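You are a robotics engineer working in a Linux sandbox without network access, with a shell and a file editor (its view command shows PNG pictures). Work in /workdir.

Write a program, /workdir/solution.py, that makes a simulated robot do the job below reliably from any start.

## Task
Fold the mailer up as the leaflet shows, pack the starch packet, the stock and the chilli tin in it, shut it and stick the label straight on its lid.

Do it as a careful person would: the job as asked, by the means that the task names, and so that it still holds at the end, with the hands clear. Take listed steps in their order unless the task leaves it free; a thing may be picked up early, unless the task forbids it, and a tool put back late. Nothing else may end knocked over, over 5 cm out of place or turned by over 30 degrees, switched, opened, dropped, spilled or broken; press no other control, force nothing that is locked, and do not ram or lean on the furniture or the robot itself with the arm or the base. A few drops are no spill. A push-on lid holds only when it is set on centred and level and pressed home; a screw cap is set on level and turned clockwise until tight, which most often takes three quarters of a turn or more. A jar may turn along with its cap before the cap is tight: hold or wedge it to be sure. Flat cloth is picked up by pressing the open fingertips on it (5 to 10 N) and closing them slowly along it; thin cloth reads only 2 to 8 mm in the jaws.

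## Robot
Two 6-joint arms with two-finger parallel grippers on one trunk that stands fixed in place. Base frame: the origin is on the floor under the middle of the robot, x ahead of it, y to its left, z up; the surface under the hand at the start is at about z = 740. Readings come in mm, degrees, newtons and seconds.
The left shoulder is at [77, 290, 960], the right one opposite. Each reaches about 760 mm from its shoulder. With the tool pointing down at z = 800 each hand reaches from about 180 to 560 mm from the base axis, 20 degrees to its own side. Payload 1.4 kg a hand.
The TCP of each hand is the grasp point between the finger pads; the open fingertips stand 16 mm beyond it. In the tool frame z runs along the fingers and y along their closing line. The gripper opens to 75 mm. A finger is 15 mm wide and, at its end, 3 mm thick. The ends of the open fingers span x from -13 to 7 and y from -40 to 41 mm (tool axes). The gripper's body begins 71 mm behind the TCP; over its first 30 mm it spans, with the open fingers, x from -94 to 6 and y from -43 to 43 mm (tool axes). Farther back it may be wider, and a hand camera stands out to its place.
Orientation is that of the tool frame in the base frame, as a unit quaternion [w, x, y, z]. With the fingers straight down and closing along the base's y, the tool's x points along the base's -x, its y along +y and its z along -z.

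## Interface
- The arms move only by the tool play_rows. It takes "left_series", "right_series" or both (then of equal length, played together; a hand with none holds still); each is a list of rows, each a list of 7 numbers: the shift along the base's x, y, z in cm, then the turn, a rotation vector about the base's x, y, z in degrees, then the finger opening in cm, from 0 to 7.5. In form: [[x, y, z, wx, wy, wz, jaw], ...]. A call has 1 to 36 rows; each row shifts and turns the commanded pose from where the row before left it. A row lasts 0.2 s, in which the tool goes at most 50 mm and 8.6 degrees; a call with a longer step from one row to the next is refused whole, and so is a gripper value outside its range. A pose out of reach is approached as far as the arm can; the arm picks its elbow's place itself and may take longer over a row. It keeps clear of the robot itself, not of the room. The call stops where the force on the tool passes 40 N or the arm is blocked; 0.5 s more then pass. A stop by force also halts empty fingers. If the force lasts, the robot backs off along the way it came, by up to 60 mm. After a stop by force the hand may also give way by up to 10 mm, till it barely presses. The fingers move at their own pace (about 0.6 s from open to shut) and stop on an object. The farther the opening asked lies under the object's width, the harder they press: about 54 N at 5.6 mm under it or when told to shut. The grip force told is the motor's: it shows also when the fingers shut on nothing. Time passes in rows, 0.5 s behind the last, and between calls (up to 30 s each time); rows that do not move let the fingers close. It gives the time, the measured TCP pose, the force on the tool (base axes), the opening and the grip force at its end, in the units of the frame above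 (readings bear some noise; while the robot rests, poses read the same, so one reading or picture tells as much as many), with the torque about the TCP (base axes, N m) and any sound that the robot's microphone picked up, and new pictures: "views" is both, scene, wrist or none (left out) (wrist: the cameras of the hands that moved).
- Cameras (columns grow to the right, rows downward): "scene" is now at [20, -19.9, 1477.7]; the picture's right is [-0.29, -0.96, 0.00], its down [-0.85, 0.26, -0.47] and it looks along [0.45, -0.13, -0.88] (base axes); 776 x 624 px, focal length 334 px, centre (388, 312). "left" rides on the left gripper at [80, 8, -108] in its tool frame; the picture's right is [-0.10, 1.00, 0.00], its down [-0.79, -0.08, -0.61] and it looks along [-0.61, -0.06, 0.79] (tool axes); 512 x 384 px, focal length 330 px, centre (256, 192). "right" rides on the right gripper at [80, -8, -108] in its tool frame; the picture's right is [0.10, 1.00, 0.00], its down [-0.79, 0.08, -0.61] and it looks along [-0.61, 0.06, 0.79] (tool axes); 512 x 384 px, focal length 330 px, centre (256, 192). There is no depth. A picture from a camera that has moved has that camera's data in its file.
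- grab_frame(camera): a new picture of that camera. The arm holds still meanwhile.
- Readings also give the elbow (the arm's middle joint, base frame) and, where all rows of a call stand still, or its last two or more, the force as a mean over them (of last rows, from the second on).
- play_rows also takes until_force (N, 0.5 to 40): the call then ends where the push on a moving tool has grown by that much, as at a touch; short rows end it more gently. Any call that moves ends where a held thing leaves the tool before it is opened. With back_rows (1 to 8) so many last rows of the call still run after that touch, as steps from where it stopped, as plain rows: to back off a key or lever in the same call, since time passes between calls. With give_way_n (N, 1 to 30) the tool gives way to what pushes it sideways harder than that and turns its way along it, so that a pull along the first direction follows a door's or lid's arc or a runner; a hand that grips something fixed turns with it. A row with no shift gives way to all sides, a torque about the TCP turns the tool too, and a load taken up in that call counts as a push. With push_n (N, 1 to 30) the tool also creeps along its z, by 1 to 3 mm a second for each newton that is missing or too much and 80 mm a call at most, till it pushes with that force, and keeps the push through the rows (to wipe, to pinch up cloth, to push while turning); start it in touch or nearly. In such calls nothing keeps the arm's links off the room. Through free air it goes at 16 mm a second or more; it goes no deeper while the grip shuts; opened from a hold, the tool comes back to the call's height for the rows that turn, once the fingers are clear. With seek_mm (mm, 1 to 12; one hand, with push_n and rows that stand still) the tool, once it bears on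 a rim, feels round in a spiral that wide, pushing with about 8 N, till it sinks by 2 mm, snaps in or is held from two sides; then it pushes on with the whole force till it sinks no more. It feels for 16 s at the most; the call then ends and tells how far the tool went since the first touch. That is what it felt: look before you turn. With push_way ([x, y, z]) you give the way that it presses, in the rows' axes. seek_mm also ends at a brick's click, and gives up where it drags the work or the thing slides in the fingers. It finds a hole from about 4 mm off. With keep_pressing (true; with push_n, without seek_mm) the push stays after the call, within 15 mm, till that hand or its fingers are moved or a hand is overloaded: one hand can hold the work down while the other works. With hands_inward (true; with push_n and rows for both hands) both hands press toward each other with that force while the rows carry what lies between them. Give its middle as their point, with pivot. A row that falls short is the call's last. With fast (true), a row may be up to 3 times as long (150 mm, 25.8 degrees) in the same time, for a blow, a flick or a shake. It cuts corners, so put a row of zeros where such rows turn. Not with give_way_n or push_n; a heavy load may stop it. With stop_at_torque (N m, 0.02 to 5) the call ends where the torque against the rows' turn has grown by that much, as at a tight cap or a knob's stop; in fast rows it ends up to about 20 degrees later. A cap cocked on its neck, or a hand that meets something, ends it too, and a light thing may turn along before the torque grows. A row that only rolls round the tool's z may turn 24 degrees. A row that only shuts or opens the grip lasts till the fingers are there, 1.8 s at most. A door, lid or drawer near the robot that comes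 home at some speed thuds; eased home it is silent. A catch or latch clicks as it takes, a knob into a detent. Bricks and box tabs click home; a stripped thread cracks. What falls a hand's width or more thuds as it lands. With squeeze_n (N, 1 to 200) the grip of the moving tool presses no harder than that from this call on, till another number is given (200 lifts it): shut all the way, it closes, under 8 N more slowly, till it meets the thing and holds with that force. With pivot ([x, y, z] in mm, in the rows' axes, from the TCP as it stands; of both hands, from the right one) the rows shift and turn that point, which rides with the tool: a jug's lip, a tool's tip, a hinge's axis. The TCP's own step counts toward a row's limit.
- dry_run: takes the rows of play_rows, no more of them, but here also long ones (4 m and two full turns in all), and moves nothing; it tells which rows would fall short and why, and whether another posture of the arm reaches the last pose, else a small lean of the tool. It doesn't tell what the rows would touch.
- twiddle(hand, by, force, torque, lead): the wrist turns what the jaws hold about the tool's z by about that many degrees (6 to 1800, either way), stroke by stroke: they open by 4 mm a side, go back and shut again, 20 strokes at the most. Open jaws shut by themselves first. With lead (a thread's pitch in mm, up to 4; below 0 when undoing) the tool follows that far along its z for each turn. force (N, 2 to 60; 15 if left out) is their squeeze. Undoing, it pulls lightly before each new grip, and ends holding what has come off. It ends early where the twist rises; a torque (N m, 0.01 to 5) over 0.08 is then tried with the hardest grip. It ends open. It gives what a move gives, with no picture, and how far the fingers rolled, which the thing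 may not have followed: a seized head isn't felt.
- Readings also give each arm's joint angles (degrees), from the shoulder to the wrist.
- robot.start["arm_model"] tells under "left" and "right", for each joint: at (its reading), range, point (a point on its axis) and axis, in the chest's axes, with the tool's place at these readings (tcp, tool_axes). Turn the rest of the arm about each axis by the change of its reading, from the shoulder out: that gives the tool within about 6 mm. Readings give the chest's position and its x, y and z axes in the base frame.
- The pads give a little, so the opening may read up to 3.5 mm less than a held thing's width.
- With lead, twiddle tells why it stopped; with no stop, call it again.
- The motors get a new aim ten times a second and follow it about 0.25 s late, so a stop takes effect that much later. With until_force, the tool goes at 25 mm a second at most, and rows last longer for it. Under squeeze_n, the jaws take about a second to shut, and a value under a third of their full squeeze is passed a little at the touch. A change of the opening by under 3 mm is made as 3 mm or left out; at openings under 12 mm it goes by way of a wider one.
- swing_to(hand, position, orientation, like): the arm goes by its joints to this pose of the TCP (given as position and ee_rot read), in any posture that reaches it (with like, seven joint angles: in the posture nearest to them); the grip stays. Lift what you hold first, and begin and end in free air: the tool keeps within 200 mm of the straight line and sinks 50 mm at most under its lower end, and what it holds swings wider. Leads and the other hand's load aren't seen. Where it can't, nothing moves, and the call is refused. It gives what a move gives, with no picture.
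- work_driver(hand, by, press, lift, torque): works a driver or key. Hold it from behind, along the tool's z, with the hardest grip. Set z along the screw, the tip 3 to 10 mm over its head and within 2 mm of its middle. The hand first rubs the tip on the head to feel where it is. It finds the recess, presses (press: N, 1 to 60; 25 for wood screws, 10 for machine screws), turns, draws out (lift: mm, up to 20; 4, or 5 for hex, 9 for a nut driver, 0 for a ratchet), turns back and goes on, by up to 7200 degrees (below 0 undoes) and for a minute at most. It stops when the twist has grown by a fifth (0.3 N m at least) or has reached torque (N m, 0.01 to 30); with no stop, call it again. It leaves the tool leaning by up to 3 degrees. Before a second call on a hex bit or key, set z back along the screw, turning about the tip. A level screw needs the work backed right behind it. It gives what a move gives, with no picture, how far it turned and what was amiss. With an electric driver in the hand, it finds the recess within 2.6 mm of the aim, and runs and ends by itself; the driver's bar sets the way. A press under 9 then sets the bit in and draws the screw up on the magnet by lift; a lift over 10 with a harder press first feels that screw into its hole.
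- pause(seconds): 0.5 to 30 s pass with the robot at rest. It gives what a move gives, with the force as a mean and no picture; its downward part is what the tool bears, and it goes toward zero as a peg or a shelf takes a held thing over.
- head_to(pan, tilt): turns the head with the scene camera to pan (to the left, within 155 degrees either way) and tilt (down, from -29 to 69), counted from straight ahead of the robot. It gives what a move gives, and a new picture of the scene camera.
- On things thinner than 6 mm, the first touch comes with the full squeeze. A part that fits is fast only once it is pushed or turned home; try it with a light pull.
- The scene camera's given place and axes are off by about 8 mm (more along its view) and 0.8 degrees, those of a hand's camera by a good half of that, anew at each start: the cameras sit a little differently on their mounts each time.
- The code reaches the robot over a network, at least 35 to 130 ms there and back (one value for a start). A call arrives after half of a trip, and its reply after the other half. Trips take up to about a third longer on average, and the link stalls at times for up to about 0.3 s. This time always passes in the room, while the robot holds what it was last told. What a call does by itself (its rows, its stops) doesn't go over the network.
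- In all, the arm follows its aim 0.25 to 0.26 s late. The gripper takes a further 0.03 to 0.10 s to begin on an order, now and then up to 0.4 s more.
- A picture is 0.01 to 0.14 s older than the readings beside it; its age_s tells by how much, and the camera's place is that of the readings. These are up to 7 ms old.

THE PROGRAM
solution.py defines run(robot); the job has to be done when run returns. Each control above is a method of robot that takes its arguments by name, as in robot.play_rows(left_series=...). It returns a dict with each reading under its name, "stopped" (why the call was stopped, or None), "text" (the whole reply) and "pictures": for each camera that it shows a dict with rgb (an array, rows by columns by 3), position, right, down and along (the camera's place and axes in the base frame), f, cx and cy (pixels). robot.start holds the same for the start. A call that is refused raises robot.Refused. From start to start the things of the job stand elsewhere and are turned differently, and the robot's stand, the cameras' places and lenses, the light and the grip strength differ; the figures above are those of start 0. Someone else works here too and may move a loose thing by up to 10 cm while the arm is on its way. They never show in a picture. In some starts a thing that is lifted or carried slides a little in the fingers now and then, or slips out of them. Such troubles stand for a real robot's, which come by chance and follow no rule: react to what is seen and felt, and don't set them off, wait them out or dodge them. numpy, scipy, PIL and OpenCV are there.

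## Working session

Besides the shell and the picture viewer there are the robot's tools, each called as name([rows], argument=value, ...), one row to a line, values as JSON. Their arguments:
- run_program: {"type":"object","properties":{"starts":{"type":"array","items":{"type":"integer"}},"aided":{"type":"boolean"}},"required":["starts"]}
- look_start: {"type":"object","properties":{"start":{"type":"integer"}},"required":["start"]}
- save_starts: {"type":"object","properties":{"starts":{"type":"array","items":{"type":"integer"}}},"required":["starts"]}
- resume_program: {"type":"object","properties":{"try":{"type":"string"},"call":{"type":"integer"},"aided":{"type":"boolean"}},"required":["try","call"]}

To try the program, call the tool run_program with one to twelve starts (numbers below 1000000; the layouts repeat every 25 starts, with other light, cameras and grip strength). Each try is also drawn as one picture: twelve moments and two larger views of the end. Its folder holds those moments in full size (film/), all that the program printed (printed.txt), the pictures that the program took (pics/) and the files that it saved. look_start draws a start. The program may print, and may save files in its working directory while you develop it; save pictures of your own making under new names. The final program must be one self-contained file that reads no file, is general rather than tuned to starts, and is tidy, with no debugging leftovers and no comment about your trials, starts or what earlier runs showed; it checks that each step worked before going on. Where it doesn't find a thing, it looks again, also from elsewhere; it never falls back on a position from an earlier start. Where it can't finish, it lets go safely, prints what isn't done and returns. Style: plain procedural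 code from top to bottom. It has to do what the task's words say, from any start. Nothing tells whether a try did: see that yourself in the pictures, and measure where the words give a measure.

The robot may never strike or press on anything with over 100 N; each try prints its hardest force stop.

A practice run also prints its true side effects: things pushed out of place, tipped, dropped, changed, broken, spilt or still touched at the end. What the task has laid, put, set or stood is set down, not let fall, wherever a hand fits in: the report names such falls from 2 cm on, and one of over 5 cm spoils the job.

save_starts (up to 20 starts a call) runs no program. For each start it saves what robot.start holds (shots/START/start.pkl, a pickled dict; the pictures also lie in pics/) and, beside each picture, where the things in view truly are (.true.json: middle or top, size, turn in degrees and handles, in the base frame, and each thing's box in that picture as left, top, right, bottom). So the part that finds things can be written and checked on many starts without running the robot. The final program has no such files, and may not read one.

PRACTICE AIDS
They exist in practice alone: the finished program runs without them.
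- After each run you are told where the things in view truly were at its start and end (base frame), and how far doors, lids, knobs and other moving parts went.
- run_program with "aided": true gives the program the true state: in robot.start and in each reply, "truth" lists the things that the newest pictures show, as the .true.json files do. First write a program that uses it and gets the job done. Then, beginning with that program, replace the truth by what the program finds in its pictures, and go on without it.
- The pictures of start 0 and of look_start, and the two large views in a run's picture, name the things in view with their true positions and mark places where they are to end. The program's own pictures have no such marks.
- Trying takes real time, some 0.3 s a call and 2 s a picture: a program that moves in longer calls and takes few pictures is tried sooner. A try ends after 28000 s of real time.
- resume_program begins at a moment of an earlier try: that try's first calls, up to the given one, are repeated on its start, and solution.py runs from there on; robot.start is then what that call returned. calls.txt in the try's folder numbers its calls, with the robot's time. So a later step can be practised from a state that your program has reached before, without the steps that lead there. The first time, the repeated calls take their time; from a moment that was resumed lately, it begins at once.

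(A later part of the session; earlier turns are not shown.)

```bash
cd /workdir && cat src/p6.py src/p7.py
```

```text
# ---------------------------------------------------------------- side walls

def hold_back_wall():
    """The right hand stands the back wall upright by its ear; the left one hands it over."""
    if RIGHT in S['holds'] and angle('back') > 70:
        return
    if RIGHT not in S['holds']:
        hold_by_side_panel(RIGHT)
    move({LEFT: rise(LEFT, 170)})
    pinch(LEFT, back_ear_aim(LEFT, angle('back'), 15), 65)
    tilt_back_wall(LEFT, 54 - angle('back'))
    release(RIGHT)
    pinch(RIGHT, back_ear_aim(RIGHT, 54, 6), 65)
    carry(HANDS, roomy_place(420, 0, np.arange(-6, 7, 3), rear=215))
    let_go(LEFT)
    move({LEFT: rise(LEFT, 170) + [park(LEFT)]})
    tilt_back_wall(RIGHT, 43)
    hold(RIGHT, 15)
    look({'back': (90, 4), 'lid': (-1, 2)})
    require(holds_card(RIGHT) and angle('back') > 70, 'the back wall does not come upright')


def lid_frame(lean=None):
    """The mailer's frame, turned about the lid's crease by as much as the lid leans forward from upright."""
    (origin, axes), (c, s) = mailer_frame(), cos_sin(angle('back'))
    R = axes @ spin(1, 90 - angle('back') - angle('lid') if lean is None else -lean)
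    return origin + axes @ [61.5 + 73 * c, 0, 1.5 + 73 * s] - R @ [61.5, 0, 74.5], R


def ease_lid():
    """Pushes the lid back a little, so that the inner walls pass its wings."""
    def aim(u, force=0):
        return pose(LEFT, [u, -5, 238], tool(0, 66, -20), 0, 0, [force, 0, 0], lid_frame(0))

    move({LEFT: [pose(LEFT, [-20, 150, 238], tool(0, 45), 0), aim(20)]}, free=True)
    move({LEFT: [aim(55), aim(80, 2), aim(128, 2), aim(128, 2), aim(70)]}, 10)
    move({LEFT: [aim(20), pose(LEFT, [-20, 150, 238], tool(0, 45), 0)]})
    look({'lid': (-11, 6), 'back': (90, 2)}, shift=8)


def hold_wall(side, point, R, thickness):
    """Pinches an upright wall from above."""
    def aim(z, jaw):
        return pose(side, [*point, z], R, jaw)

    move({side: rise(side, 170) + [aim(170, 44), aim(110, 44)]}, free=True)
    move({side: [aim(42, 44)] + [aim(42, 0)] * 4}, 15, squeeze_n=200)
    require(0.4 * thickness < opening(side) < thickness + 7, 'the fingers missed a wall')
    hold(side, 12)


def hold_side_wall(side):
    hold_wall(side, [-10, 109.5], tool(0, 22), 9)


def fork(side, v, z, lean, jaw, push=NO_PUSH):
    """Open jaws leaning in from the side, the inner fingertip at (v, z)."""
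    return pose(side, [20, v, z], spin(0, -lean) @ tool(0, 36), jaw, -1, push)


def side_wall_aim(side, tilt, outer, inner, lean, jaw, force, r=52, gap=2):
    """The fork behind the inner wall; inner is that wall's angle to the base, and the box is tilted on its far edge."""
    point = np.array([0, 226, 1.5]) + spin(0, outer) @ [0, 73, 0] + spin(0, min(inner, outer + 85)) @ [0, 7, 0] + spin(0, inner) @ [0, r, -gap]
    _, v, z = spin(0, tilt) @ point
    return fork(side, v - 113, z, lean, jaw, force * spin(0, inner + tilt)[:, 2])


def lift_side_panel(side):
    """The holding hand tilts the box, and the other gets under the side panel and bends it up."""
    held = S['holds'][-side]

    def tilted(tilt):
        return swung(held, [0, -side * 113, 0], [side * tilt * 1.05, 0, 0], 15 - tilt / 4)

    move({-side: [tilted(tilt) for tilt in (0, 10, 20, 30)]}, 8)
    move({side: rise(side, 170) + [fork(side, 290, 210, 40, 64), fork(side, 285, 150, 60, 64)]}, free=True)
    stages = np.array([(30, 0, 0, 60, 64, 0, 40, 30), (30, 8, 14, 60, 64, 0.5, 36, 2), (15, 30, 46, 58, 64, 1, 33, 2), (0, 55, 73, 55, 64, 1, 30, 2)])
    move({side: [side_wall_aim(side, *stages[0])]}, 15)
    stages = np.concatenate([np.linspace(a, b, 7)[1:] for a, b in zip(stages, stages[1:])])
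    move({side: [side_wall_aim(side, *stage) for stage in stages], -side: [tilted(stage[0]) for stage in stages]}, 20, rest=1)


def crease_left_side():
    """Bends the left side up beforehand, since the back wall's ear is too pliant to tilt the box by."""
    if LEFT not in S['holds']:
        hold_by_side_panel(LEFT)
    release(RIGHT)
    hold_wall(RIGHT, [-65, 55], tool(-90, 4), 2)
    release(LEFT)
    lift_side_panel(LEFT)
    move({LEFT: [side_wall_aim(LEFT, 0, *stage) for stage in ((72, 92, 55, 64, 1.5, 24), (83, 105, 55, 64, 3.5, 22))]}, 8, rest=1)
    move({LEFT: [side_wall_aim(LEFT, 0, *stage) for stage in ((62, 76, 55, 50, 0, 28), (44, 55, 55, 36, 0, 36, 14))] + [fork(LEFT, 270, 115, 50, 36), fork(LEFT, 265, 180, 30, 50)]}, 14)
    look({('outer', LEFT): (42, 8), ('top', LEFT): (5, 4), ('inner', LEFT): (5, 5)}, {('outer', LEFT): (5, 10)}, shift=10)
    require(angle(('outer', LEFT)) > 28, 'the left side does not stay up')


def roll_side_wall(side):
    """Rolls the side panel up, over and down inside."""
    def aims(*stages):
        return [side_wall_aim(side, 0, *stage) for stage in stages]

    outer = angle(('outer', side))
    if outer < 28:
        lift_side_panel(side)
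    else:
        inner = outer + angle(('top', side)) + angle(('inner', side))
        move({side: rise(side, 170) + [fork(side, 275, 180, 30, 40), fork(side, 275, 115, 52, 40)]}, free=True)
        move({side: aims((outer, inner, 55, 40, 0, 36, 18), (outer, inner, 55, 46, 0, 34), (58, max(inner, 74), 55, 64, 0.5, 30))}, 12)
    move({side: aims((72, 92, 55, 64, 1.5, 24), (88, 112, 55, 64, 4, 20))}, 8)
    keep_up(side)
    move({side: aims((90, 135, 50, 64, 6, 18), (90, 160, 36, 62, 6, 18), (90, 180, 14, 60, 5.5, 24))}, 6)
    keep_up(side)
    move({side: aims((90, 200, 0, 56, 4, 40), (90, 220, 0, 52, 3, 52), (90, 232, 0, 50, 2, 62))}, 4)
    keep_up(side)


def latch_side_wall(side):
    """The palm flattens the wall's top, the jaws bring the tabs over their slots, and as they ease the palm presses them home."""
    def aim(jaw, down, z=13):
        return pose(side, [26, 110 - max(0, jaw - 17) * 0.45, z], tool(0, 40), jaw, 0, [down / 12, 0, -down])

    S['clicks'] = 0
    for down in (23, 24, 25):
        move({side: [aim(50, 0, 22), aim(50, 0)]}, 5)
        move({side: [aim(50, down)] * 3 + [aim(jaw, down - 2) for jaw in (44, 38, 32, 32)]}, 12, contact=PALM)
        move({side: [aim(28, 0, 20)] + [aim(0, 0, 20)] * 5 + [aim(0, down)]}, 15, contact=PALM, squeeze_n=200)
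        for squeeze in (10, 6, 3):
            if not S['clicks']:
                move({side: [aim(0, down)] * 3}, contact=PALM, squeeze_n=squeeze)
        move({side: [aim(15, down)] * 4 + [aim(16, 0, 16)]}, 20, contact=PALM)
        if S['clicks']:
            break
    let_go(side, 40, 70)


def fold_side_wall(side):
    if side == LEFT:
        if angle(('outer', LEFT)) < 28:
            crease_left_side()
        hold_back_wall()
        if angle('lid') > -5:
            ease_lid()
    elif LEFT not in S['holds']:
        hold_side_wall(LEFT)
    if angle(('outer', side)) < 78:
        roll_side_wall(side)
    else:
        move({side: rise(side, 170) + [pose(side, [20, 95, 130], tool(0, 36), 50), pose(side, [20, 95, 90], tool(0, 36), 50)]}, free=True)
    latch_side_wall(side)
    move({side: rise(side, 170)})
    look({('outer', side): (90, 3), ('top', side): (90, 3), ('inner', side): (90, 3), ('front ear', side): (90, 1), ('outer', -side): (10, 8) if side == LEFT else (90, 2)},
         {('outer', side): (40, 20), ('top', side): (30, 25), ('inner', side): (40, 25)})
    require(S['clicks'] and angle(('outer', side)) > 80, 'a side wall does not lock')
    if side == RIGHT:
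        carry([LEFT], roomy_place(368, 0, [0], rear=80, wide=185))
    release(-side)
    look({'back': (88, 10), 'front': (89, 4)})
    require(angle('back') > 80, 'the back wall falls back')


# ---------------------------------------------------------------- goods

def block(length, width, height):
    return np.array([[u * length / 2, v * width / 2, z] for u in (-1, 1) for v in (-1, 1) for z in (0, height)])


def disc(diameter, height):
    return np.array([[c * diameter / 2, s * diameter / 2, z] for c, s in zip(*cos_sin(np.arange(0, 360, 15))) for z in (0, height)])


# colour: rows of weights for the logarithms of red, green and blue; shapes: its corners in each way of lying; yaw and lean:
# of the hand in the mailer; v: where it is set down and slid to, so that the row of goods leaves room for the lid's wings
GOODS = {'starch packet': dict(colour=[(-2, 0, 2), (0, -4, 4)], shapes=[block(100, 52, 20), block(100, 20, 52)], yaw=0, lean=26, v=(-46, -46)),
         'stock': dict(colour=[(-3.7, 3.7, 0), (0, 3.7, -3.7)], shapes=[block(85, 50, 20), block(85, 20, 50)], yaw=0, lean=26, v=(19, 3)),
         'chilli tin': dict(colour=[(1.25, -1.6, 0.35)], shapes=[disc(54, 20)], yaw=-90, lean=10, v=(65, 50))}


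def coloured(view, colour, level=0.55):
    logs = cv2.log(cv2.GaussianBlur(view['rgb'], (3, 3), 0).astype(np.float32) + 8) - np.float32([0.5, 0, -0.5]) * np.float32(S['warm'][view['camera']] - 0.42)
    mask = ((logs @ np.float32(colour).T).min(2) > level).astype(np.uint8)
    _, labels, stats, _ = cv2.connectedComponentsWithStats(mask)
    mask *= stats[labels, cv2.CC_STAT_AREA] > (40 if view['camera'] else 4)
    return cv2.morphologyEx(mask, cv2.MORPH_CLOSE, np.ones((41, 41) if view['camera'] else (7, 7), np.uint8))  # bridges print and glare


def patches(mask):
    outlines = cv2.findContours(cv2.morphologyEx(mask, cv2.MORPH_CLOSE, np.ones((3, 3), np.uint8)), cv2.RETR_EXTERNAL, cv2.CHAIN_APPROX_SIMPLE)[0]
    return [outline[:, 0] for outline in outlines if cv2.contourArea(outline) > 60]


def flattened(view, picture, frame, length, width):
    """What a picture shows on a rectangle of a plane, in 1 mm cells; rows run along the frame's x."""
    cells = np.moveaxis(np.mgrid[:length, :width, :1][..., 0], 0, -1) - [(length - 1) / 2, (width - 1) / 2, 0]
    return cv2.remap(picture, project(view, frame[0] + cells @ frame[1].T).astype(np.float32), None, cv2.INTER_LINEAR)


def footprint(view, pixels, z):
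    """Middle, heading of the longer side, length and width of the rectangle round these pixels, taken to lie at height z."""
    rays = np.c_[(pixels - view['centre']) / view['f'], np.ones(len(pixels))] @ view['axes'].T
    points = view['position'] + rays * (z - view['position'][2]) / np.minimum(rays[:, 2:], -0.01)
    middle, size, heading = cv2.minAreaRect(points[:, :2].astype(np.float32))
    return np.array([*middle, z]), (heading + 90 * (size[0] > size[1])) % 180 - 90, max(size), min(size)


def fit_outline(view, pixels, corners, frame, spread):
    """Moves a convex thing until its outline is that of the pixels. Returns the misfit in pixels, and its frame."""
    ways = np.array(cos_sin(np.arange(0, 360, 15)))
    reach = (pixels @ ways).max(0) + 0.5

    def moved(x):
        return frame[0] + frame[1] @ (x * spread)[:3], frame[1] @ turn((x * spread)[3:])

    def misses(x):
        origin, axes = moved(x)
        return np.append((project(view, origin + corners @ axes.T) @ ways).max(0) - reach, 2 * x)

    fit = least_squares(misses, np.zeros(6), loss='soft_l1', max_nfev=25)
    return np.abs(fit.fun[:-6]).mean(), moved(fit.x)


def find_goods(name):
    """Frame and corners of a thing that lies on the tray or the table, or None."""
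    shapes, found = GOODS[name]['shapes'], []
    for view in fresh_views():
        for pixels in patches(coloured(view, GOODS[name]['colour'])):
            middle, heading, _, _ = footprint(view, pixels, TABLE + 18)
            if 180 < middle[0] < 720 and -350 < middle[1] < 680:
                for corners in shapes:
                    misfit, frame = fit_outline(view, pixels, corners, (middle - 14 * UP, spin(2, heading)), [60, 60, 0.1, 0.05, 0.05, 30 if view['camera'] else 0.05])
                    found.append((misfit / 5.5 + 0.3 * (corners is not shapes[0]), frame, corners))
    misfit, *thing = min(found, key=lambda entry: entry[0], default=[np.inf])
    return thing if misfit < 1 else None


def is_packed(name):
    """Whether the newest pictures show the thing's colour inside the mailer."""
    origin, axes = mailer_frame()
    return any(flattened(view, coloured(view, GOODS[name]['colour'], 0.9), (origin + 23 * UP, axes), 116, 204).sum() > 350 for view in fresh_views())


def seek(side, find):
    """Looks for a thing with the hand out of the head's way, and then from other places."""
    for x, y, yaw in ((240, 395, 0), (330, 330, 60), (440, 370, -70), (300, 280, 0)):
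        move({side: rise(side, 200) + [pose(side, [x, y, 240], tool(yaw), 72, frame=frame_at([0, 0, 0]))]}, free=True, views='both')
        thing = find()
        if thing:
            return thing
    raise Trouble('the thing is not to be seen')


def close_in(side, find, lookout):
    """Finds a thing and looks again from its lookout, until it lies where it was last seen."""
    thing = seek(side, find)
    for _ in range(5):
        aim = lookout(thing)
        move({side: rise(side, 110) + [raised(aim, 40), aim]}, free=True, views='wrist')
        thing = find()
        if not thing:
            thing = seek(side, find)
        elif np.linalg.norm(lookout(thing)[0] - aim[0]) < 25 and np.linalg.norm(turn_of(lookout(thing)[1] @ aim[1].T)) < 20:
            return thing
    raise Trouble('the thing does not keep its place')


def goods_grip(thing, lean):
    """Of the grips across a thing, the nearest that keeps the arm off its limits and the camera off the robot's stand."""
    def ease(aim):
        room = min(min(leeway(LEFT, stage), (stage[0] + stage[1] @ [80, 0, -108])[0] - 205) for stage in (aim, backed(aim, 85)))
        return min(room, 15) - np.linalg.norm(turn_of(aim[1] @ S['aim'][LEFT][1].T)) / 14

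    (origin, axes), corners = thing
    turns = (axes, spin(2, 180) @ axes) if len(corners) == 8 else [spin(2, heading) for heading in range(-90, 91, 30)]
    return max((([*origin[:2], TABLE + 8] - R @ tool(0, lean) @ TIP, R @ tool(0, lean), 72, NO_PUSH) for R in turns), key=ease)


def in_hand(name, corners):
    """How far a held thing lies from its place between the fingertips, in the mailer's axes."""
    view, (p, R), axes = plain_view(LEFT), measured(LEFT), mailer_frame()[1]
    expected = p + R @ TIP - 4 * UP, axes @ spin(2, GOODS[name]['yaw'])
    fits = [fit_outline(view, pixels, corners, expected, [15, 2, 4, 3, 15, 3]) for pixels in patches(coloured(view, GOODS[name]['colour']))]
    misfit, (centre, _) = min(fits, key=lambda fit: fit[0], default=(np.inf, expected))
    return np.clip(axes.T @ (centre - expected[0]) * (misfit < 8), [-10, -12, -10], [14, 12, 2])


def pack(name):
    """The left hand sets a thing down in the mailer and slides it up to the one before."""
    yaw, lean, (first, last) = (GOODS[name][key] for key in ('yaw', 'lean', 'v'))

    def aim(u, v, z, jaw=0, push=NO_PUSH):
        return pose(LEFT, [u, v, z] - offset, tool(yaw, lean, yaw), jaw, 0, push)

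    def check_grip():
        require(abs(opening(LEFT) - width) < 7, f'the {name} is not in the fingers')

    if is_packed(name):
        return
    offset = np.zeros(3)
    move({LEFT: rise(LEFT) + [pose(LEFT, [-35, 290, 150], tool(0, 15), 72)]})
    thing = close_in(LEFT, lambda: find_goods(name), lambda thing: backed(goods_grip(thing, lean), 85))
    grip, width = goods_grip(thing, lean), np.ptp(thing[1][:, 1])
    move({LEFT: [backed(grip, 40), backed(grip, 20)]}, 15)
    move({LEFT: [grip]}, 7, rest=1)
    keep_up(LEFT, 10)
    move({LEFT: [backed(grip, 0, 0)] * 6}, squeeze_n=25)
    check_grip()
    try:
        move({LEFT: [raised(S['aim'][LEFT], 30)]}, 10)
        check_grip()
        move({LEFT: [raised(S['aim'][LEFT], 20), aim(-35, 290, 75), aim(-35, 240, 103), aim(-30, first, 103)]}, 25, free=True, views='both')
        check_grip()
        observe()
        offset = in_hand(name, thing[1])
        move({LEFT: [aim(0, first, 103), aim(0, first, 32)]}, 14)
        move({LEFT: [aim(0, first, 7)]}, 5, rest=1)
        require(tip_error(LEFT)[2] < 30, f'the {name} does not go down into the mailer')
    except Trouble:
        if abs(opening(LEFT) - width) < 7:
            move({LEFT: rise(LEFT, 125) + [aim(-35, 240, 110), raised(backed(grip, 0, 0), 60)]}, 25, free=True)
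            move({LEFT: [backed(grip, 0, 0)] * 3 + [grip] * 4}, 7)
        raise
    move({LEFT: [aim(8, last, 8, 0, unit([8, last - first, 0]))]}, 4, rest=2)
    move({LEFT: [aim(8, last, 7, 0, -2 * UP)] * 2 + [aim(8, last + 2, 7, width + 7)] * 4 + [aim(5, last + 2, 50, width + 7)]}, 10)
    move({LEFT: [aim(0, last + 2, 100, width + 7), aim(-40, last / 2, 135, 60), aim(-40, 215, 160, 60)]}, 25)
    look()
    require(is_packed(name), f'the {name} is not in the mailer')
```

```bash
cd /workdir && cat src/p8.py src/p9.py; cat src/dev.py src/build.py src/o.sh
```

```text
# ---------------------------------------------------------------- lid

def bend_wing(side):
    """Pinches a wing and rolls it forward, which breaks its stiff crease."""
    def aim(a, jaw=0):
        c, s = cos_sin(a)
        return pose(side, [61.5 - 34 * s, 102 + 34 * c, 138], spin(2, a) @ tool(-90, 55, -90), jaw, frame=lid_frame())

    wing, now = ('wing', side), angle(('wing', side))
    if now > 25:
        return
    move({side: rise(side, 170) + [pose(side, [0, 290, 190], tool(-40, 35, -90), 44), backed(aim(now, 44), 90), backed(aim(now, 44), 60)]}, free=True)
    move({side: [aim(now, 44)] + [aim(now)] * 4}, 14, squeeze_n=200)
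    require(holds_card(side), 'the fingers missed a wing')
    move({side: [aim(a) for a in np.linspace(now, 90, 7)]}, 10, rest=2)
    move({side: [aim(a) for a in (70, 50)]}, 12)
    let_go(side, 44, 75)
    move({side: [raised(S['aim'][side], 25)]}, free=True, views='both')
    observe({wing: (42, 10), 'lid': (angle('lid'), 4)}, {wing: (5, 10), 'lid': (angle('lid'), 4)})
    require(angle(wing) > 25, 'a wing does not bend')


def wing_tool(side):
    """The left hand keeps its camera on top, so that its fingers stay below the tuck flap."""
    return tool(90 * side, 60, -90)


def wing_aim(side, a, jaw, force=0, gap=3, r=42):
    """Jaws from the side; the front finger is outside a wing at angle a, the other one behind the lid."""
    c, s = cos_sin(a)
    return pose(side, [61.5 - r * s + gap * c, 102 + r * c + gap * s, 138], wing_tool(side), jaw, side, [-force * c, -force * s, 0], lid_frame())


def squeeze_wing(side):
    """Sweeps a wing in and squeezes it flat against the lid, so that it springs back to a little past square."""
    bend_wing(side)
    now = min(angle(('wing', side)), 95)
    start = wing_aim(side, now, 60, 0, 24)
    move({side: rise(side, 170) + [pose(side, [0, 300, 180], tool(15 * side, 35, -90), 60)] * (side == LEFT) + [backed(start, 120), backed(start, 65)]}, free=True)
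    move({side: [start, wing_aim(side, now, 60, 0, 10)]}, 12)
    stages = [(45, 60, 1.5), (70, 60, 2), (90, 60, 2.5), (110, 56, 3), (130, 46, 3)]
    move({side: [wing_aim(side, *stage) for stage in stages if stage[0] > now]}, 7)
    keep_up(side)
    shut = pose(side, [58.5, 64, 138], wing_tool(side), 0, frame=lid_frame())
    move({side: [wing_aim(side, 150, 34, 2), wing_aim(side, 165, 22, 1)] + [shut] * 5}, 7, squeeze_n=200)
    require(3.5 < opening(side) < 12, 'the fingers missed a wing')
    S['mailer'][slot(('wing', side))] = 172


def hold_lid():
    """The left hand takes the lid by its folded wing, while the right one holds the mailer."""
    if LEFT in S['holds']:
        return
    if RIGHT not in S['holds']:
        hold_side_wall(RIGHT)
    carry([RIGHT], roomy_place(368, 0, [0], rear=65, wide=116))
    hold(RIGHT, 12)
    look()
    squeeze_wing(LEFT)
    let_go(RIGHT, 40, 70)
    S['holds'] = {LEFT: S['aim'][LEFT]}
    move({RIGHT: rise(RIGHT)})
    look({'lid': (angle('lid'), 4)})


def fold_right_wing():
    def aim(u, v, z, jaw):
        return pose(RIGHT, [u, v, z], wing_tool(RIGHT), jaw, 1, frame=lid_frame())

    hold_lid()
    squeeze_wing(RIGHT)
    S['reply'] = S['robot'].pause(seconds=2)
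    move({RIGHT: [aim(65, 64, 138, jaw) for jaw in (14, 28, 42, 56, 70, 70)] + [aim(70, 110, 163, 72), aim(70, 210, 188, 72)]}, 14)
    look({('wing', RIGHT): (96, 8)}, {('wing', RIGHT): (40, 25)})
    require(angle(('wing', RIGHT)) > 88, 'the right wing does not stay in')


def bend_tuck():
    """Pinches the tuck flap and rolls it forward, which breaks its stiff crease."""
    def aim(a, jaw=0):
        c, s = cos_sin(a)
        return pose(RIGHT, [61.5 - 28 * s, 55, 194.5 + 28 * c], spin(1, -a) @ tool(-90, 45, -90), jaw, frame=lid_frame())

    hold_lid()
    now = angle('tuck')
    move({RIGHT: [pose(RIGHT, [30, 220, 260], tool(-45, 45, -90), 50), backed(aim(now, 50), 100)]}, free=True)
    move({RIGHT: [aim(now, 50)] + [aim(now)] * 4}, 14, squeeze_n=200)
    require(holds_card(RIGHT), 'the fingers missed the tuck flap')
    move({RIGHT: [aim(a) for a in np.linspace(now, 86, 7)]}, 8)
    move({RIGHT: [aim(a) for a in (75, 60, 48)]}, 12)
    let_go(RIGHT, 44, 80)
    move({RIGHT: [backed(S['aim'][RIGHT], 30)]}, free=True, views='both')
    observe({'tuck': (42, 10)}, {'tuck': (5, 10)})
    require(angle('tuck') > 28, 'the tuck flap does not bend')


def gape():
    return 180 - angle('back') - angle('lid')


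def tuck_aim(a, forward, jaw, force=0, gap=2, r=43):
    """The lower finger on the tuck flap, which is bent by a."""
    (lid_c, lid_s), (c, s) = cos_sin(gape()), cos_sin(a + 90 - gape())
    point = [61.5 - 120 * lid_c - r * s + gap * c, 40, 74.5 + 120 * lid_s + r * c + gap * s]
    return pose(RIGHT, point, spin(1, -forward) @ tool(-90, 30, -90), jaw, -1, [-force * c, 0, -force * s])


def corner_aim(a, r=45):
    """Jaws round the lid's front edge: one finger holds the tuck flap in, the other lies on the lid."""
    aim = tuck_aim(a, a / 2 - gape(), 2 * r * cos_sin(90 - a / 2)[1] + 3, r=r)
    return (*aim[:3], mailer_frame()[1] @ spin(1, gape() - a / 2) @ [0, 0, -2.5])


def lid_aim(gape, forward, jaw, force=0, gap=1.5):
    """The upper finger on the lid, near its front edge."""
    c, s = cos_sin(gape)
    return pose(RIGHT, [61.5 - 90 * c + gap * s, 40, 74.5 + 90 * s + gap * c], spin(1, -forward) @ tool(-90, 30, -90), jaw, 1, [-force * s, 0, -force * c])


def fold_tuck_under():
    """The left hand leans the lid forward and bears against the right one, which bends the tuck flap under it and grips both."""
    def push(aims, speed, tuck):
        move({RIGHT: aims, LEFT: [(*leaned[:3], leaned[3] - aim[3] * [1, 1, 0]) for aim in aims]}, speed, rest=1, views='both')
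        observe({'lid': (angle('lid') + 1, 4), 'tuck': (tuck, 10)}, shift=10)

    held, now = S['aim'][LEFT], min(angle('tuck'), 70)
    move({LEFT: [swung(held, [61.5, 0, 74.5], [0, -a, 0], 6) for a in np.linspace(0, gape() - 47, 6)],
          RIGHT: [pose(RIGHT, [0, 200, 280], tool(-80, 35, -90), 70)]}, 9, views='both')
    observe({'lid': (43, 5)}, shift=10)
    leaned = S['holds'][LEFT] = S['aim'][LEFT]
    move({RIGHT: [tuck_aim(now, 10, 70, 0, 65), tuck_aim(now, 10, 70, 0, 35)]}, free=True)
    move({RIGHT: [tuck_aim(now, 10, 70)]}, 8)
    push([tuck_aim(a, np.interp(a, [50, 115], [10, 20]), np.interp(a, [90, 115], [70, 58]), np.interp(a, [45, 90], [0, 5])) for a in np.arange(now, 116, 7)], 7, 105)
    for a in (114, 120, 126, 132):
        push([corner_aim(a)] * 2, 5, 109)
        if angle('tuck') > 108:
            break
    require(angle('tuck') > 104, 'the tuck flap does not come under the lid')


def shut_lid():
    """The right hand takes lid and tuck flap down until the flap is inside the front wall, and then presses the lid home."""
    hold_lid()
    fold_tuck_under()
    held = S['holds'].pop(LEFT)
    move({LEFT: [backed(held, far, jaw) for far, jaw in ((0, 10), (5, 24), (20, 36), (45, 44), (100, 44))]}, 10, views='both')
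    observe({'lid': (angle('lid'), 5), 'tuck': (angle('tuck'), 6), ('wing', LEFT): (104, 5)}, shift=8)
    (p, R), jaw, start = measured(RIGHT), S['aim'][RIGHT][2], gape()
    move({RIGHT: [swung((p, R, jaw), [61.5, 0, 74.5], [0, -a, 0], 2.5) for a in np.linspace(0, start - 21, 6)]}, 5, rest=1)
    move({RIGHT: [lid_aim(20, 28, 50, 2), lid_aim(19, 10, 64, 2), lid_aim(18, 0, 72, 2)]}, 6, views='both')
    observe({'lid': (71, 6), 'tuck': (100, 4), ('wing', LEFT): (104, 3)}, {'lid': (62, 10), 'tuck': (65, 12), ('wing', LEFT): (104, 3)}, shift=8)
    require(angle('tuck') > 88, 'the tuck flap misses the mailer')
    move({RIGHT: [lid_aim(8, -5, 72, 3), lid_aim(0, -8, 72, 5)] + [lid_aim(0, -8, 72, 12)] * 8 + [lid_aim(0, -8, 72)]}, 4)
    move({RIGHT: [lid_aim(0, -8, 72, 0, 60)]}, 15)
    look({'lid': (90, 3), 'tuck': (90, 2)}, {'lid': (75, 8), 'tuck': (99, 3)})
    require(angle('lid') > 85, 'the lid does not stay shut')


# ---------------------------------------------------------------- label

LABEL = block(95, 66, 0)
LID_TOP = 76.0


def white(view):
    """Where the picture is bright and neither card nor wood."""
    foreign, blue = foreign_mask(view['rgb'], S['warm'][view['camera']]), view['rgb'][..., 2]
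    brightest = cv2.dilate(cv2.blur(blue, (3, 3)), np.ones((21, 21), np.uint8))
    return foreign * (blue > np.maximum(0.75 * np.median(blue[foreign == 0]), 0.64 * brightest)).astype(np.uint8)


def find_label(middle=(400, -400, TABLE + 75), extent=(440, 520)):
    """Middle and heading of a white rectangle of the label's size on a level area, or None."""
    for view in fresh_views()[::-1]:
        sheet = flattened(view, 255 * white(view), (middle, np.eye(3)), *extent) > 127
        sheet = cv2.morphologyEx(sheet.astype(np.uint8), cv2.MORPH_CLOSE, np.ones((5, 5), np.uint8))
        sheet = cv2.morphologyEx(cv2.fillPoly(sheet, patches(sheet), 1), cv2.MORPH_OPEN, cv2.getStructuringElement(cv2.MORPH_ELLIPSE, (15, 15)))
        for cells in patches(sheet):
            points = middle + np.c_[cells[:, ::-1] - np.subtract(extent, 1) / 2, np.zeros(len(cells))]
            centre, heading, length, width = footprint(view, project(view, points), middle[2])
            if abs(length - 94) < 9 and abs(width - 65) < 7 and cv2.contourArea(cells) > 0.8 * length * width:
                scale = np.clip((95 + 66) / (length + width + 2), 0.97, 1.03) if view['camera'] else 1
                return view['position'] + scale * (centre - view['position']), heading
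    return None


def turn_mailer():
    """Turns the shut mailer to the left, where the right wrist can lay the label along it."""
    goal = roomy_place(400, -5, [22], rear=65, wide=116)
    for _ in range(5):
        start = place_of(S['mailer'])
        if (np.abs(start - goal) < [18, 25, 5]).all():
            return
        drag(np.array([start, (start + goal) / 2, goal]), [0, 92, LID_TOP + 1])
    raise Trouble('the mailer does not slide into place')


def take_label():
    """Pinches the end that stands out of the feeder, and peels the label off."""
    def aim(label, along, up, lean, jaw):
        R = spin(2, label[1]) @ tool(-90, lean)
        return label[0] + spin(2, label[1]) @ [along, 0, up] - R @ TIP, R, jaw, NO_PUSH

    label = close_in(RIGHT, find_label, lambda label: aim(label, -60, 55, 25, 72))
    lean = next((lean for lean in range(55, 25, -5) if leeway(RIGHT, aim(label, -55, 10, lean, 0)) > 4), 25)
    move({RIGHT: [aim(label, -72, 28, lean, 34)]}, 15, free=True)
    move({RIGHT: [aim(label, -37, 3, lean, 34)]}, 8, rest=1)
    keep_up(RIGHT, 9)
    move({RIGHT: [aim(label, -37, 3, lean, jaw) for jaw in (24, 14, 0, 0, 0, 0)]}, squeeze_n=200)
    move({RIGHT: [aim(label, -41, 20, lean, 0), aim(label, -45, 50, lean, 0), aim(label, -45, 110, lean, 0)]}, 7)


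def held_label():
    """Frame of the label in the right hand, as the left hand's camera sees it, or None."""
    view, (p, R) = plain_view(LEFT), measured(RIGHT)
    axes = R @ np.array([[0, 0, 1], [1, 0, 0], [0, 1, 0]]).T @ spin(1, 4)
    expected = p + R @ TIP + 38 * axes[:, 0], axes
    fits = [fit_outline(view, pixels, LABEL, expected, [6, 6, 4, 2, 6, 12]) for pixels in patches(white(view))]
    misfit, frame = min(fits, key=lambda fit: fit[0], default=(np.inf, None))
    return frame if misfit < 4 else None


def stick_label():
    """The right hand lays the label's far end on the lid and lowers the rest; the left one holds it, then presses it down all over."""
    def hover(lean):
        return pose(RIGHT, [-19, 15, 160], tool(90, lean), 0)

    def layer(slope):
        c, s = cos_sin(slope)
        return origin + axes @ [49 - length * c, -15 + offset, LID_TOP - 3 + length * s] - R @ TIP, R, 0, NO_PUSH

    def presser(u, z, R, jaw, force=0):
        return pose(LEFT, [u, -15, LID_TOP + z], R, jaw, 0, -force * UP)

    lean = next((lean for lean in (60, 55, 50) if leeway(RIGHT, pose(RIGHT, [-50, 15, 84], tool(90, lean), 0)) > 6), 45)
    move({RIGHT: [pose(RIGHT, [-20, 220, 190], tool(90, 45), 0), hover(lean)], LEFT: [pose(LEFT, [35, 75, 200], tool(-90, 3, -90), 74)]}, 25, free=True, views='both')
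    observe()
    label = held_label()
    require(label, 'the label is not in the fingers')
    (origin, axes), (p, R) = mailer_frame(), measured(RIGHT)
    skew = spin(2, -np.degrees(np.arctan2(*(axes.T @ label[1][:, 0])[1::-1])))
    span = axes.T @ skew @ (label[0] + 47.5 * label[1][:, 0] - p - R @ TIP)
    R, length, offset, slope = skew @ R, np.clip(np.hypot(span[0], span[2]), 78, 91), -span[1], np.degrees(np.arctan2(-span[2], span[0]))
    move({RIGHT: [raised(layer(slope), 14)]}, 12, free=True)
    move({RIGHT: [layer(a) for a in (slope, slope, 26, 16, 10, 6)]}, 5, rest=1)
    sideways = tool(-90, 25, -90)
    move({LEFT: [presser(28, 55, sideways, 24), presser(28, 20, sideways, 24)]}, 20, free=True)
    move({LEFT: [presser(28, 0, sideways, 24), presser(28, 0, sideways, 24, 7)]}, 5, rest=1)
    laid = layer(6)
    move({RIGHT: [(laid[0] + jaw / 2 * R[:, 1] * np.sign(R[2, 1]) - back * axes[:, 0], R, jaw, NO_PUSH)
                  for jaw, back in ((6, 0), (14, 0), (16, 0), (16, 0), (16, 12), (16, 40))]}, 4)
    move({RIGHT: rise(RIGHT, 160) + [park(RIGHT)], LEFT: [presser(28, 0, sideways, 24, 7)]})
    move({LEFT: [presser(28, 0, sideways, 24), presser(28, 25, sideways, 24), presser(20, 25, tool(0, 5), 48)]}, 15, free=True)
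    for u in (8, -15, -38, 40):
        move({LEFT: [presser(u, z, tool(0, 5), 48, force) for z, force in ((16, 0), (0, 0), (0, 8), (0, 8), (0, 0), (16, 0))]}, 8)
    look()
    label = find_label(mailer_frame()[0] + LID_TOP * UP, (170, 260))
    require(label and abs(label[1] - S['mailer'][5]) < 7, 'the label does not lie straight on the lid')


# ---------------------------------------------------------------- the job

def both(name):
    return [(name, side) for side in HANDS]


def side_panels(side):
    return [(name, side) for name in ('outer', 'top', 'inner')]


# what is to be done, the step that does it, and the creases that may have moved when it goes wrong
STEPS = [('find the blank', survey, []),
         ('lay the blank straight', align_blank, []),
         ('fold the left back ear', lambda: fold_back_ear(LEFT), both('back ear')),
         ('fold the right back ear', lambda: fold_back_ear(RIGHT), both('back ear')),
         ('raise the back wall', raise_back_wall, ['back']),
         ('raise the front wall', raise_front_wall, ['front', 'back']),
         ('fold the front ears', fold_front_ears, both('front ear')),
         ('fold the left side wall', lambda: fold_side_wall(LEFT), ['back'] + side_panels(LEFT)),
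         ('fold the right side wall', lambda: fold_side_wall(RIGHT), side_panels(RIGHT)),
         ('pack the starch packet', lambda: pack('starch packet'), ['lid']),
         ('pack the stock', lambda: pack('stock'), ['lid']),
         ('pack the chilli tin', lambda: pack('chilli tin'), ['lid']),
         ('fold the wings', fold_right_wing, ['lid'] + both('wing')),
         ('bend the tuck flap', bend_tuck, ['tuck']),
         ('shut the lid', shut_lid, ['lid', 'tuck']),
         ('turn the mailer', turn_mailer, []),
         ('take the label', take_label, []),
         ('stick the label on', stick_label, [])]


def recover(loose):
    """Frees the working hand, makes the other one hold the mailer again, and looks at what has become of it."""
    for side in HANDS:
        held = S['holds'].get(side)
        if held and (held[2] > 0 or opening(side) > 0.8):
            continue
        withdraw(side)
    for side, held in S['holds'].items():
        move({side: [held]}, 6, rest=2)
    if angle('back') > 22 and angle(('outer', LEFT)) < 70 and not S['holds']:
        hold_by_side_panel(RIGHT)  # until a side wall locks, the lid's weight tips the blank back
    if 'room' in S:
        look({panel: (angle(panel), 8) for panel in loose}, {panel: (45, 28) for panel in loose}, shift=15)


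def attempt(name, step, loose):
    for S['tries'] in range(5):
        try:
            if S['tries']:
                recover(loose)
            step()
            return True
        except (Trouble, S['robot'].Refused) as trouble:
            print(f'{name}: {trouble}')
    return False


def begin(robot):
    S.update(robot=robot, reply=robot.start, command={}, aim={}, lead={}, warm={}, holds={}, clicks=0, errors=np.zeros((3, 12)),
             mailer=np.zeros(VIEWS), random=np.random.default_rng(0))
    for side in HANDS:
        rebase(side, opening(side))


def run(robot):
    begin(robot)
    for number, step in enumerate(STEPS):
        if not attempt(*step):
            for side in HANDS:
                withdraw(side)
            print('Not done:', ', '.join(name for name, *_ in STEPS[number:]))
            return
    print('The mailer is folded, packed, shut and labelled.')


# ======== dev harness
import os, sys, pickle, copy, glob, builtins, traceback, time
cv2.setNumThreads(1)
np.set_printoptions(precision=1, suppress=True, linewidth=220)
H=dict(n=0,log=[],truth={},seen=[],gauge=None,last={})
TN={'front':'front wall','back':'back wall','lid':'lid','tuck':'tuck flap','outer':'outer wall','top':'wall top','inner':'inner wall','wing':'lid wing'}
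def tname(k): return 'mailer '+(TN[k] if isinstance(k,str) else NAME[k[1]]+' '+TN.get(k[0],k[0])) if k!='base' else None
def short(k): return {'front':'FW','back':'BW','lid':'LID','tuck':'TK'}[k] if isinstance(k,str) else NAME[k[1]][0].upper()+{'front ear':'FE','back ear':'BE','outer':'O','top':'T','inner':'I','wing':'W'}[k[0]]
def dbg(*a):
    with open('dbg.txt','a') as f: builtins.print(*a,file=f)
def print(*a):
    if a and str(a[0]).startswith(('DONE','FAILED')): builtins.print(*a); return
    dbg('   TROUBLE',*a); H['troubles']=H.get('troubles',[])+[str(a[0])]
    if sum(t.split(':')[0]==str(a[0]).split(':')[0] for t in H['troubles'])>=CFG.get('tries',5)+2*('back ear' in str(a[0])): raise RuntimeError(a[0])
def snap(): return {k:(v if k=='room' else copy.deepcopy(v)) for k,v in S.items() if k not in('robot','reply')}
def to_gauge(p,yaw):
    t,e=H['gauge']; d=spin(2,e[2]-t[2])@[p[0]-t[0],p[1]-t[1],0]; return np.array([e[0]+d[0],e[1]+d[1],yaw+e[2]-t[2]])
def true_place():
    m=H['truth']['mailer']; return to_gauge(m['centre'],m['yaw']+90)
def true_angles(): return {k:H['truth'][tname(k)]['now'] for k in M['keys'][1:] if tname(k) in H['truth']}
def status():
    s=''
    if not S['mailer'][0]: return s
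    o,A=frame_at(true_place()) if H['gauge'] is not None else mailer_frame()
    for side in HANDS:
        p,R=measured(side); n=NAME[side]; t=A.T@(p+R@TIP-o); e=A.T@tip_error(side)
        q=f"{n[0].upper()}{t.round().astype(int)}e{e.round().astype(int)}F{np.round(S['reply'][n+'_wrist_force']).astype(int)}w{opening(side):.{int(opening(side)<9)}f} "
        if side not in H['last'] or np.abs(np.r_[t,opening(side)]-H['last'][side]).max()>2.5 or n+'_series' in H['args']: s+=q; H['last'][side]=np.r_[t,opening(side)]
    if H['gauge'] is not None:
        m=H['truth']['mailer']; s+=f"M{(true_place()-place_of(S['mailer'])).round().astype(int)}"+(f"t{m['tilt']} " if m['tilt'] else ' ')
        for k,v in true_angles().items():
            if abs(v-H['last'].get(k,0))>(0.4 if k[0] in('top','inner','outer') and v>50 else 2.5): s+=f"{short(k)}={v:.0f} "; H['last'][k]=v
        for n in ('starch packet','stock','chilli tin','label'):
            if n in H['seen']:
                t=H['truth'][n]; g=to_gauge(t['centre'],t['yaw']+90); c=np.r_[A.T@(np.r_[g[:2],t['centre'][2]]-o),g[2]-true_place()[2],t['tilt']]
                w=np.r_[t['centre'],t['yaw'],t['tilt']]
                if np.abs(w-H['last'].setdefault(n,w)).max()>2: s+=f"{n[:3]}{c.round().astype(int)} "; H['last'][n]=w
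    return ' '.join(s.replace('[ ','[').split()).replace('[ ','[')
class Wrap:
    def __init__(s,r): s.r=r; s.start=r.start; s.Refused=r.Refused
    def __getattr__(s,n):
        f=getattr(s.r,n)
        def g(**k):
            fr=[x for x in traceback.extract_stack()[:-1] if x.name not in('move','<lambda>','run','g','attempt')]; where='/'.join(x.name for x in fr[-2:] if x.filename==fr[-1].filename)+f':{fr[-1].lineno}'
            if n=='play_rows' and k.get('views')=='none' and any(w in where for w in CFG.get('pics',())): k['views']=CFG.get('pic_kind','wrist')
            r=f(**k); H['n']+=1; H['args']=k
            for t in r.get('truth',[]): H['truth'][t['name']]=t
            H['seen']=[t['name'] for t in r.get('truth',[])]
            H['log'].append({'n':H['n'],'r':dict(r),'call':n,'where':where,'aim':copy.deepcopy(S['aim'])}); S['reply']=r
            dbg(f"#{H['n']} {where} {status()}")
            if r.get('stopped'): dbg("   STOPPED",r['stopped'])
            for key in r:
                if key not in('stopped','text','time','truth','pictures') and not key.startswith(('left_','right_','chest','head','stop')) and 'joints allow' not in key: dbg("   >>",key,r[key])
            return r
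        return g
marks=[]
def mark(name): marks.append(dict(step=name,time=S['reply']['time'],S=snap(),H=copy.deepcopy({k:H[k] for k in('n','truth','gauge')})))
real_move=move
def move(*a,**k):
    if not marks or marks[-1]['time']!=S['reply']['time']: mark(marks[-1]['step'] if marks else '')
    return real_move(*a,**k)
real_observe=observe
def observe(*a,**k):
    before=snap(); t0=time.process_time(); q=real_observe(*a,**k); e=H['log'][-1]; e['observe']=dict(S=before,a=a,k=k,x=S['mailer'].copy())
    qq=supported_share([edge_view(v) for v in fresh_views()],np.r_[S['mailer'],np.zeros(6*len(fresh_views()))])
    if H['gauge'] is None: dbg(f'   see q={qq:.2f}',place_of(S['mailer'])); return q
    d=place_of(S['mailer'])-true_place(); T=true_angles(); bad={k:angle(k)-v for k,v in T.items() if abs(angle(k)-v)>5 and tname(k) in H['seen']}
    e['observe'].update(place=true_place(),angles={k:v for k,v in T.items() if tname(k) in H['seen']},tilt=H['truth']['mailer']['tilt'])
    wrong=(np.abs(d)>[6,6,2.5]).any() or any(abs(v)>12 for v in bad.values())
    dbg(f"   {'VISION BAD' if wrong else 'see'} q={qq:.2f} at {place_of(S['mailer']).round()} err{d} "+' '.join(f'{short(k)}{v:+.0f}' for k,v in bad.items())+f' {time.process_time()-t0:.1f}s')
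    if wrong and CFG.get('override',True):
        S['mailer'][[0,1,5]]=true_place()
        for k in bad: S['mailer'][slot(k)]=T[k]
    return q
def run(robot):
    w=Wrap(robot); begin(w); first=0
    for t in robot.start.get('truth',[]): H['truth'][t['name']]=t
    if robot.start['time']>0:
        start=os.getcwd().split('_start')[-1]; found=None
        for f in sorted(glob.glob(f'/workdir/runs/*_start{start}/marks.pkl'),reverse=True):
            found=found or next((m for m in pickle.load(open(f,'rb'))[::-1] if abs(m['time']-robot.start['time'])<.06),None)
        S.update(found['S']); H.update(found['H']); first=([n for n,*_ in STEPS]+['end']).index(CFG.get('first',found['step'])); w.start=robot.start
        for k,v in found['S'].items(): S[k]=v
    result='DONE'; name=''
    try:
        if 'pre' in CFG: name='pre'; dbg('=== pre'); exec(CFG['pre'],globals())
        for name,step,loose in STEPS[first:]:
            mark(name)
            if name==CFG.get('until'): break
            dbg(f"=== {name}: call {H['n']} t={S['reply']['time']}"); require(attempt(name,step,loose),'gave up')
            if name=='find the blank' and 'mailer' in H['truth']:
                m=H['truth']['mailer']; H['gauge']=np.array([*m['centre'][:2],m['yaw']+90]),place_of(S['mailer']); dbg('   gauge',H['gauge'][1]-H['gauge'][0],S['errors'][1],S['errors'][2])
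        mark(name if name==CFG.get('until') else 'end')
    except Exception as e:
        result=f'FAILED {name}: {e!r}'; dbg(traceback.format_exc() if not isinstance(e,(Trouble,RuntimeError)) else '')
        try: w.play_rows(left_series=[[0]*6+[S['aim'][1][2]/10]],right_series=[[0]*6+[S['aim'][-1][2]/10]],views='both')
        except Exception: pass
    finally:
        dbg('RESULT',result); print(result)
        pickle.dump({'log':H['log'],'gauge':H['gauge'],'S':snap()},open('log.pkl','wb')); pickle.dump(marks,open('marks.pkl','wb'))
import sys,glob
s=''.join(open(f).read() for f in sorted(glob.glob('/workdir/src/p[0-9]*.py')))
args=['pre='+repr(open('/tmp/pre.py').read()) if a=='pre' else a for a in sys.argv[1:]]
if args!=['final']: s+=open('/workdir/src/dev.py').read()+'CFG=dict('+','.join(args)+')\n'
open('/workdir/solution.py','w').write(s); compile(s,'solution.py','exec'); print(len(s.splitlines()),'lines')
#!/bin/bash
# o.sh RUN [start] [from-step pattern] : summary or detail
cd /workdir/runs; r=${1:-$(ls | tail -1 | cut -c1-3)}
if [ -z "$2" ]; then for d in ${r}_*; do echo "## $d $(grep RESULT $d/dbg.txt | cut -c1-170)"; grep -E "${G:-TROUBLE|BAD|>>|Error}" $d/dbg.txt | grep -v 'heard' | cut -c1-${W:-150} | head -${N:-6}; done
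else sed -n "/=== .*${3}/,\$p" ${r}_start$2/dbg.txt | cut -c1-${W:-200} | head -${N:-70}; fi
```

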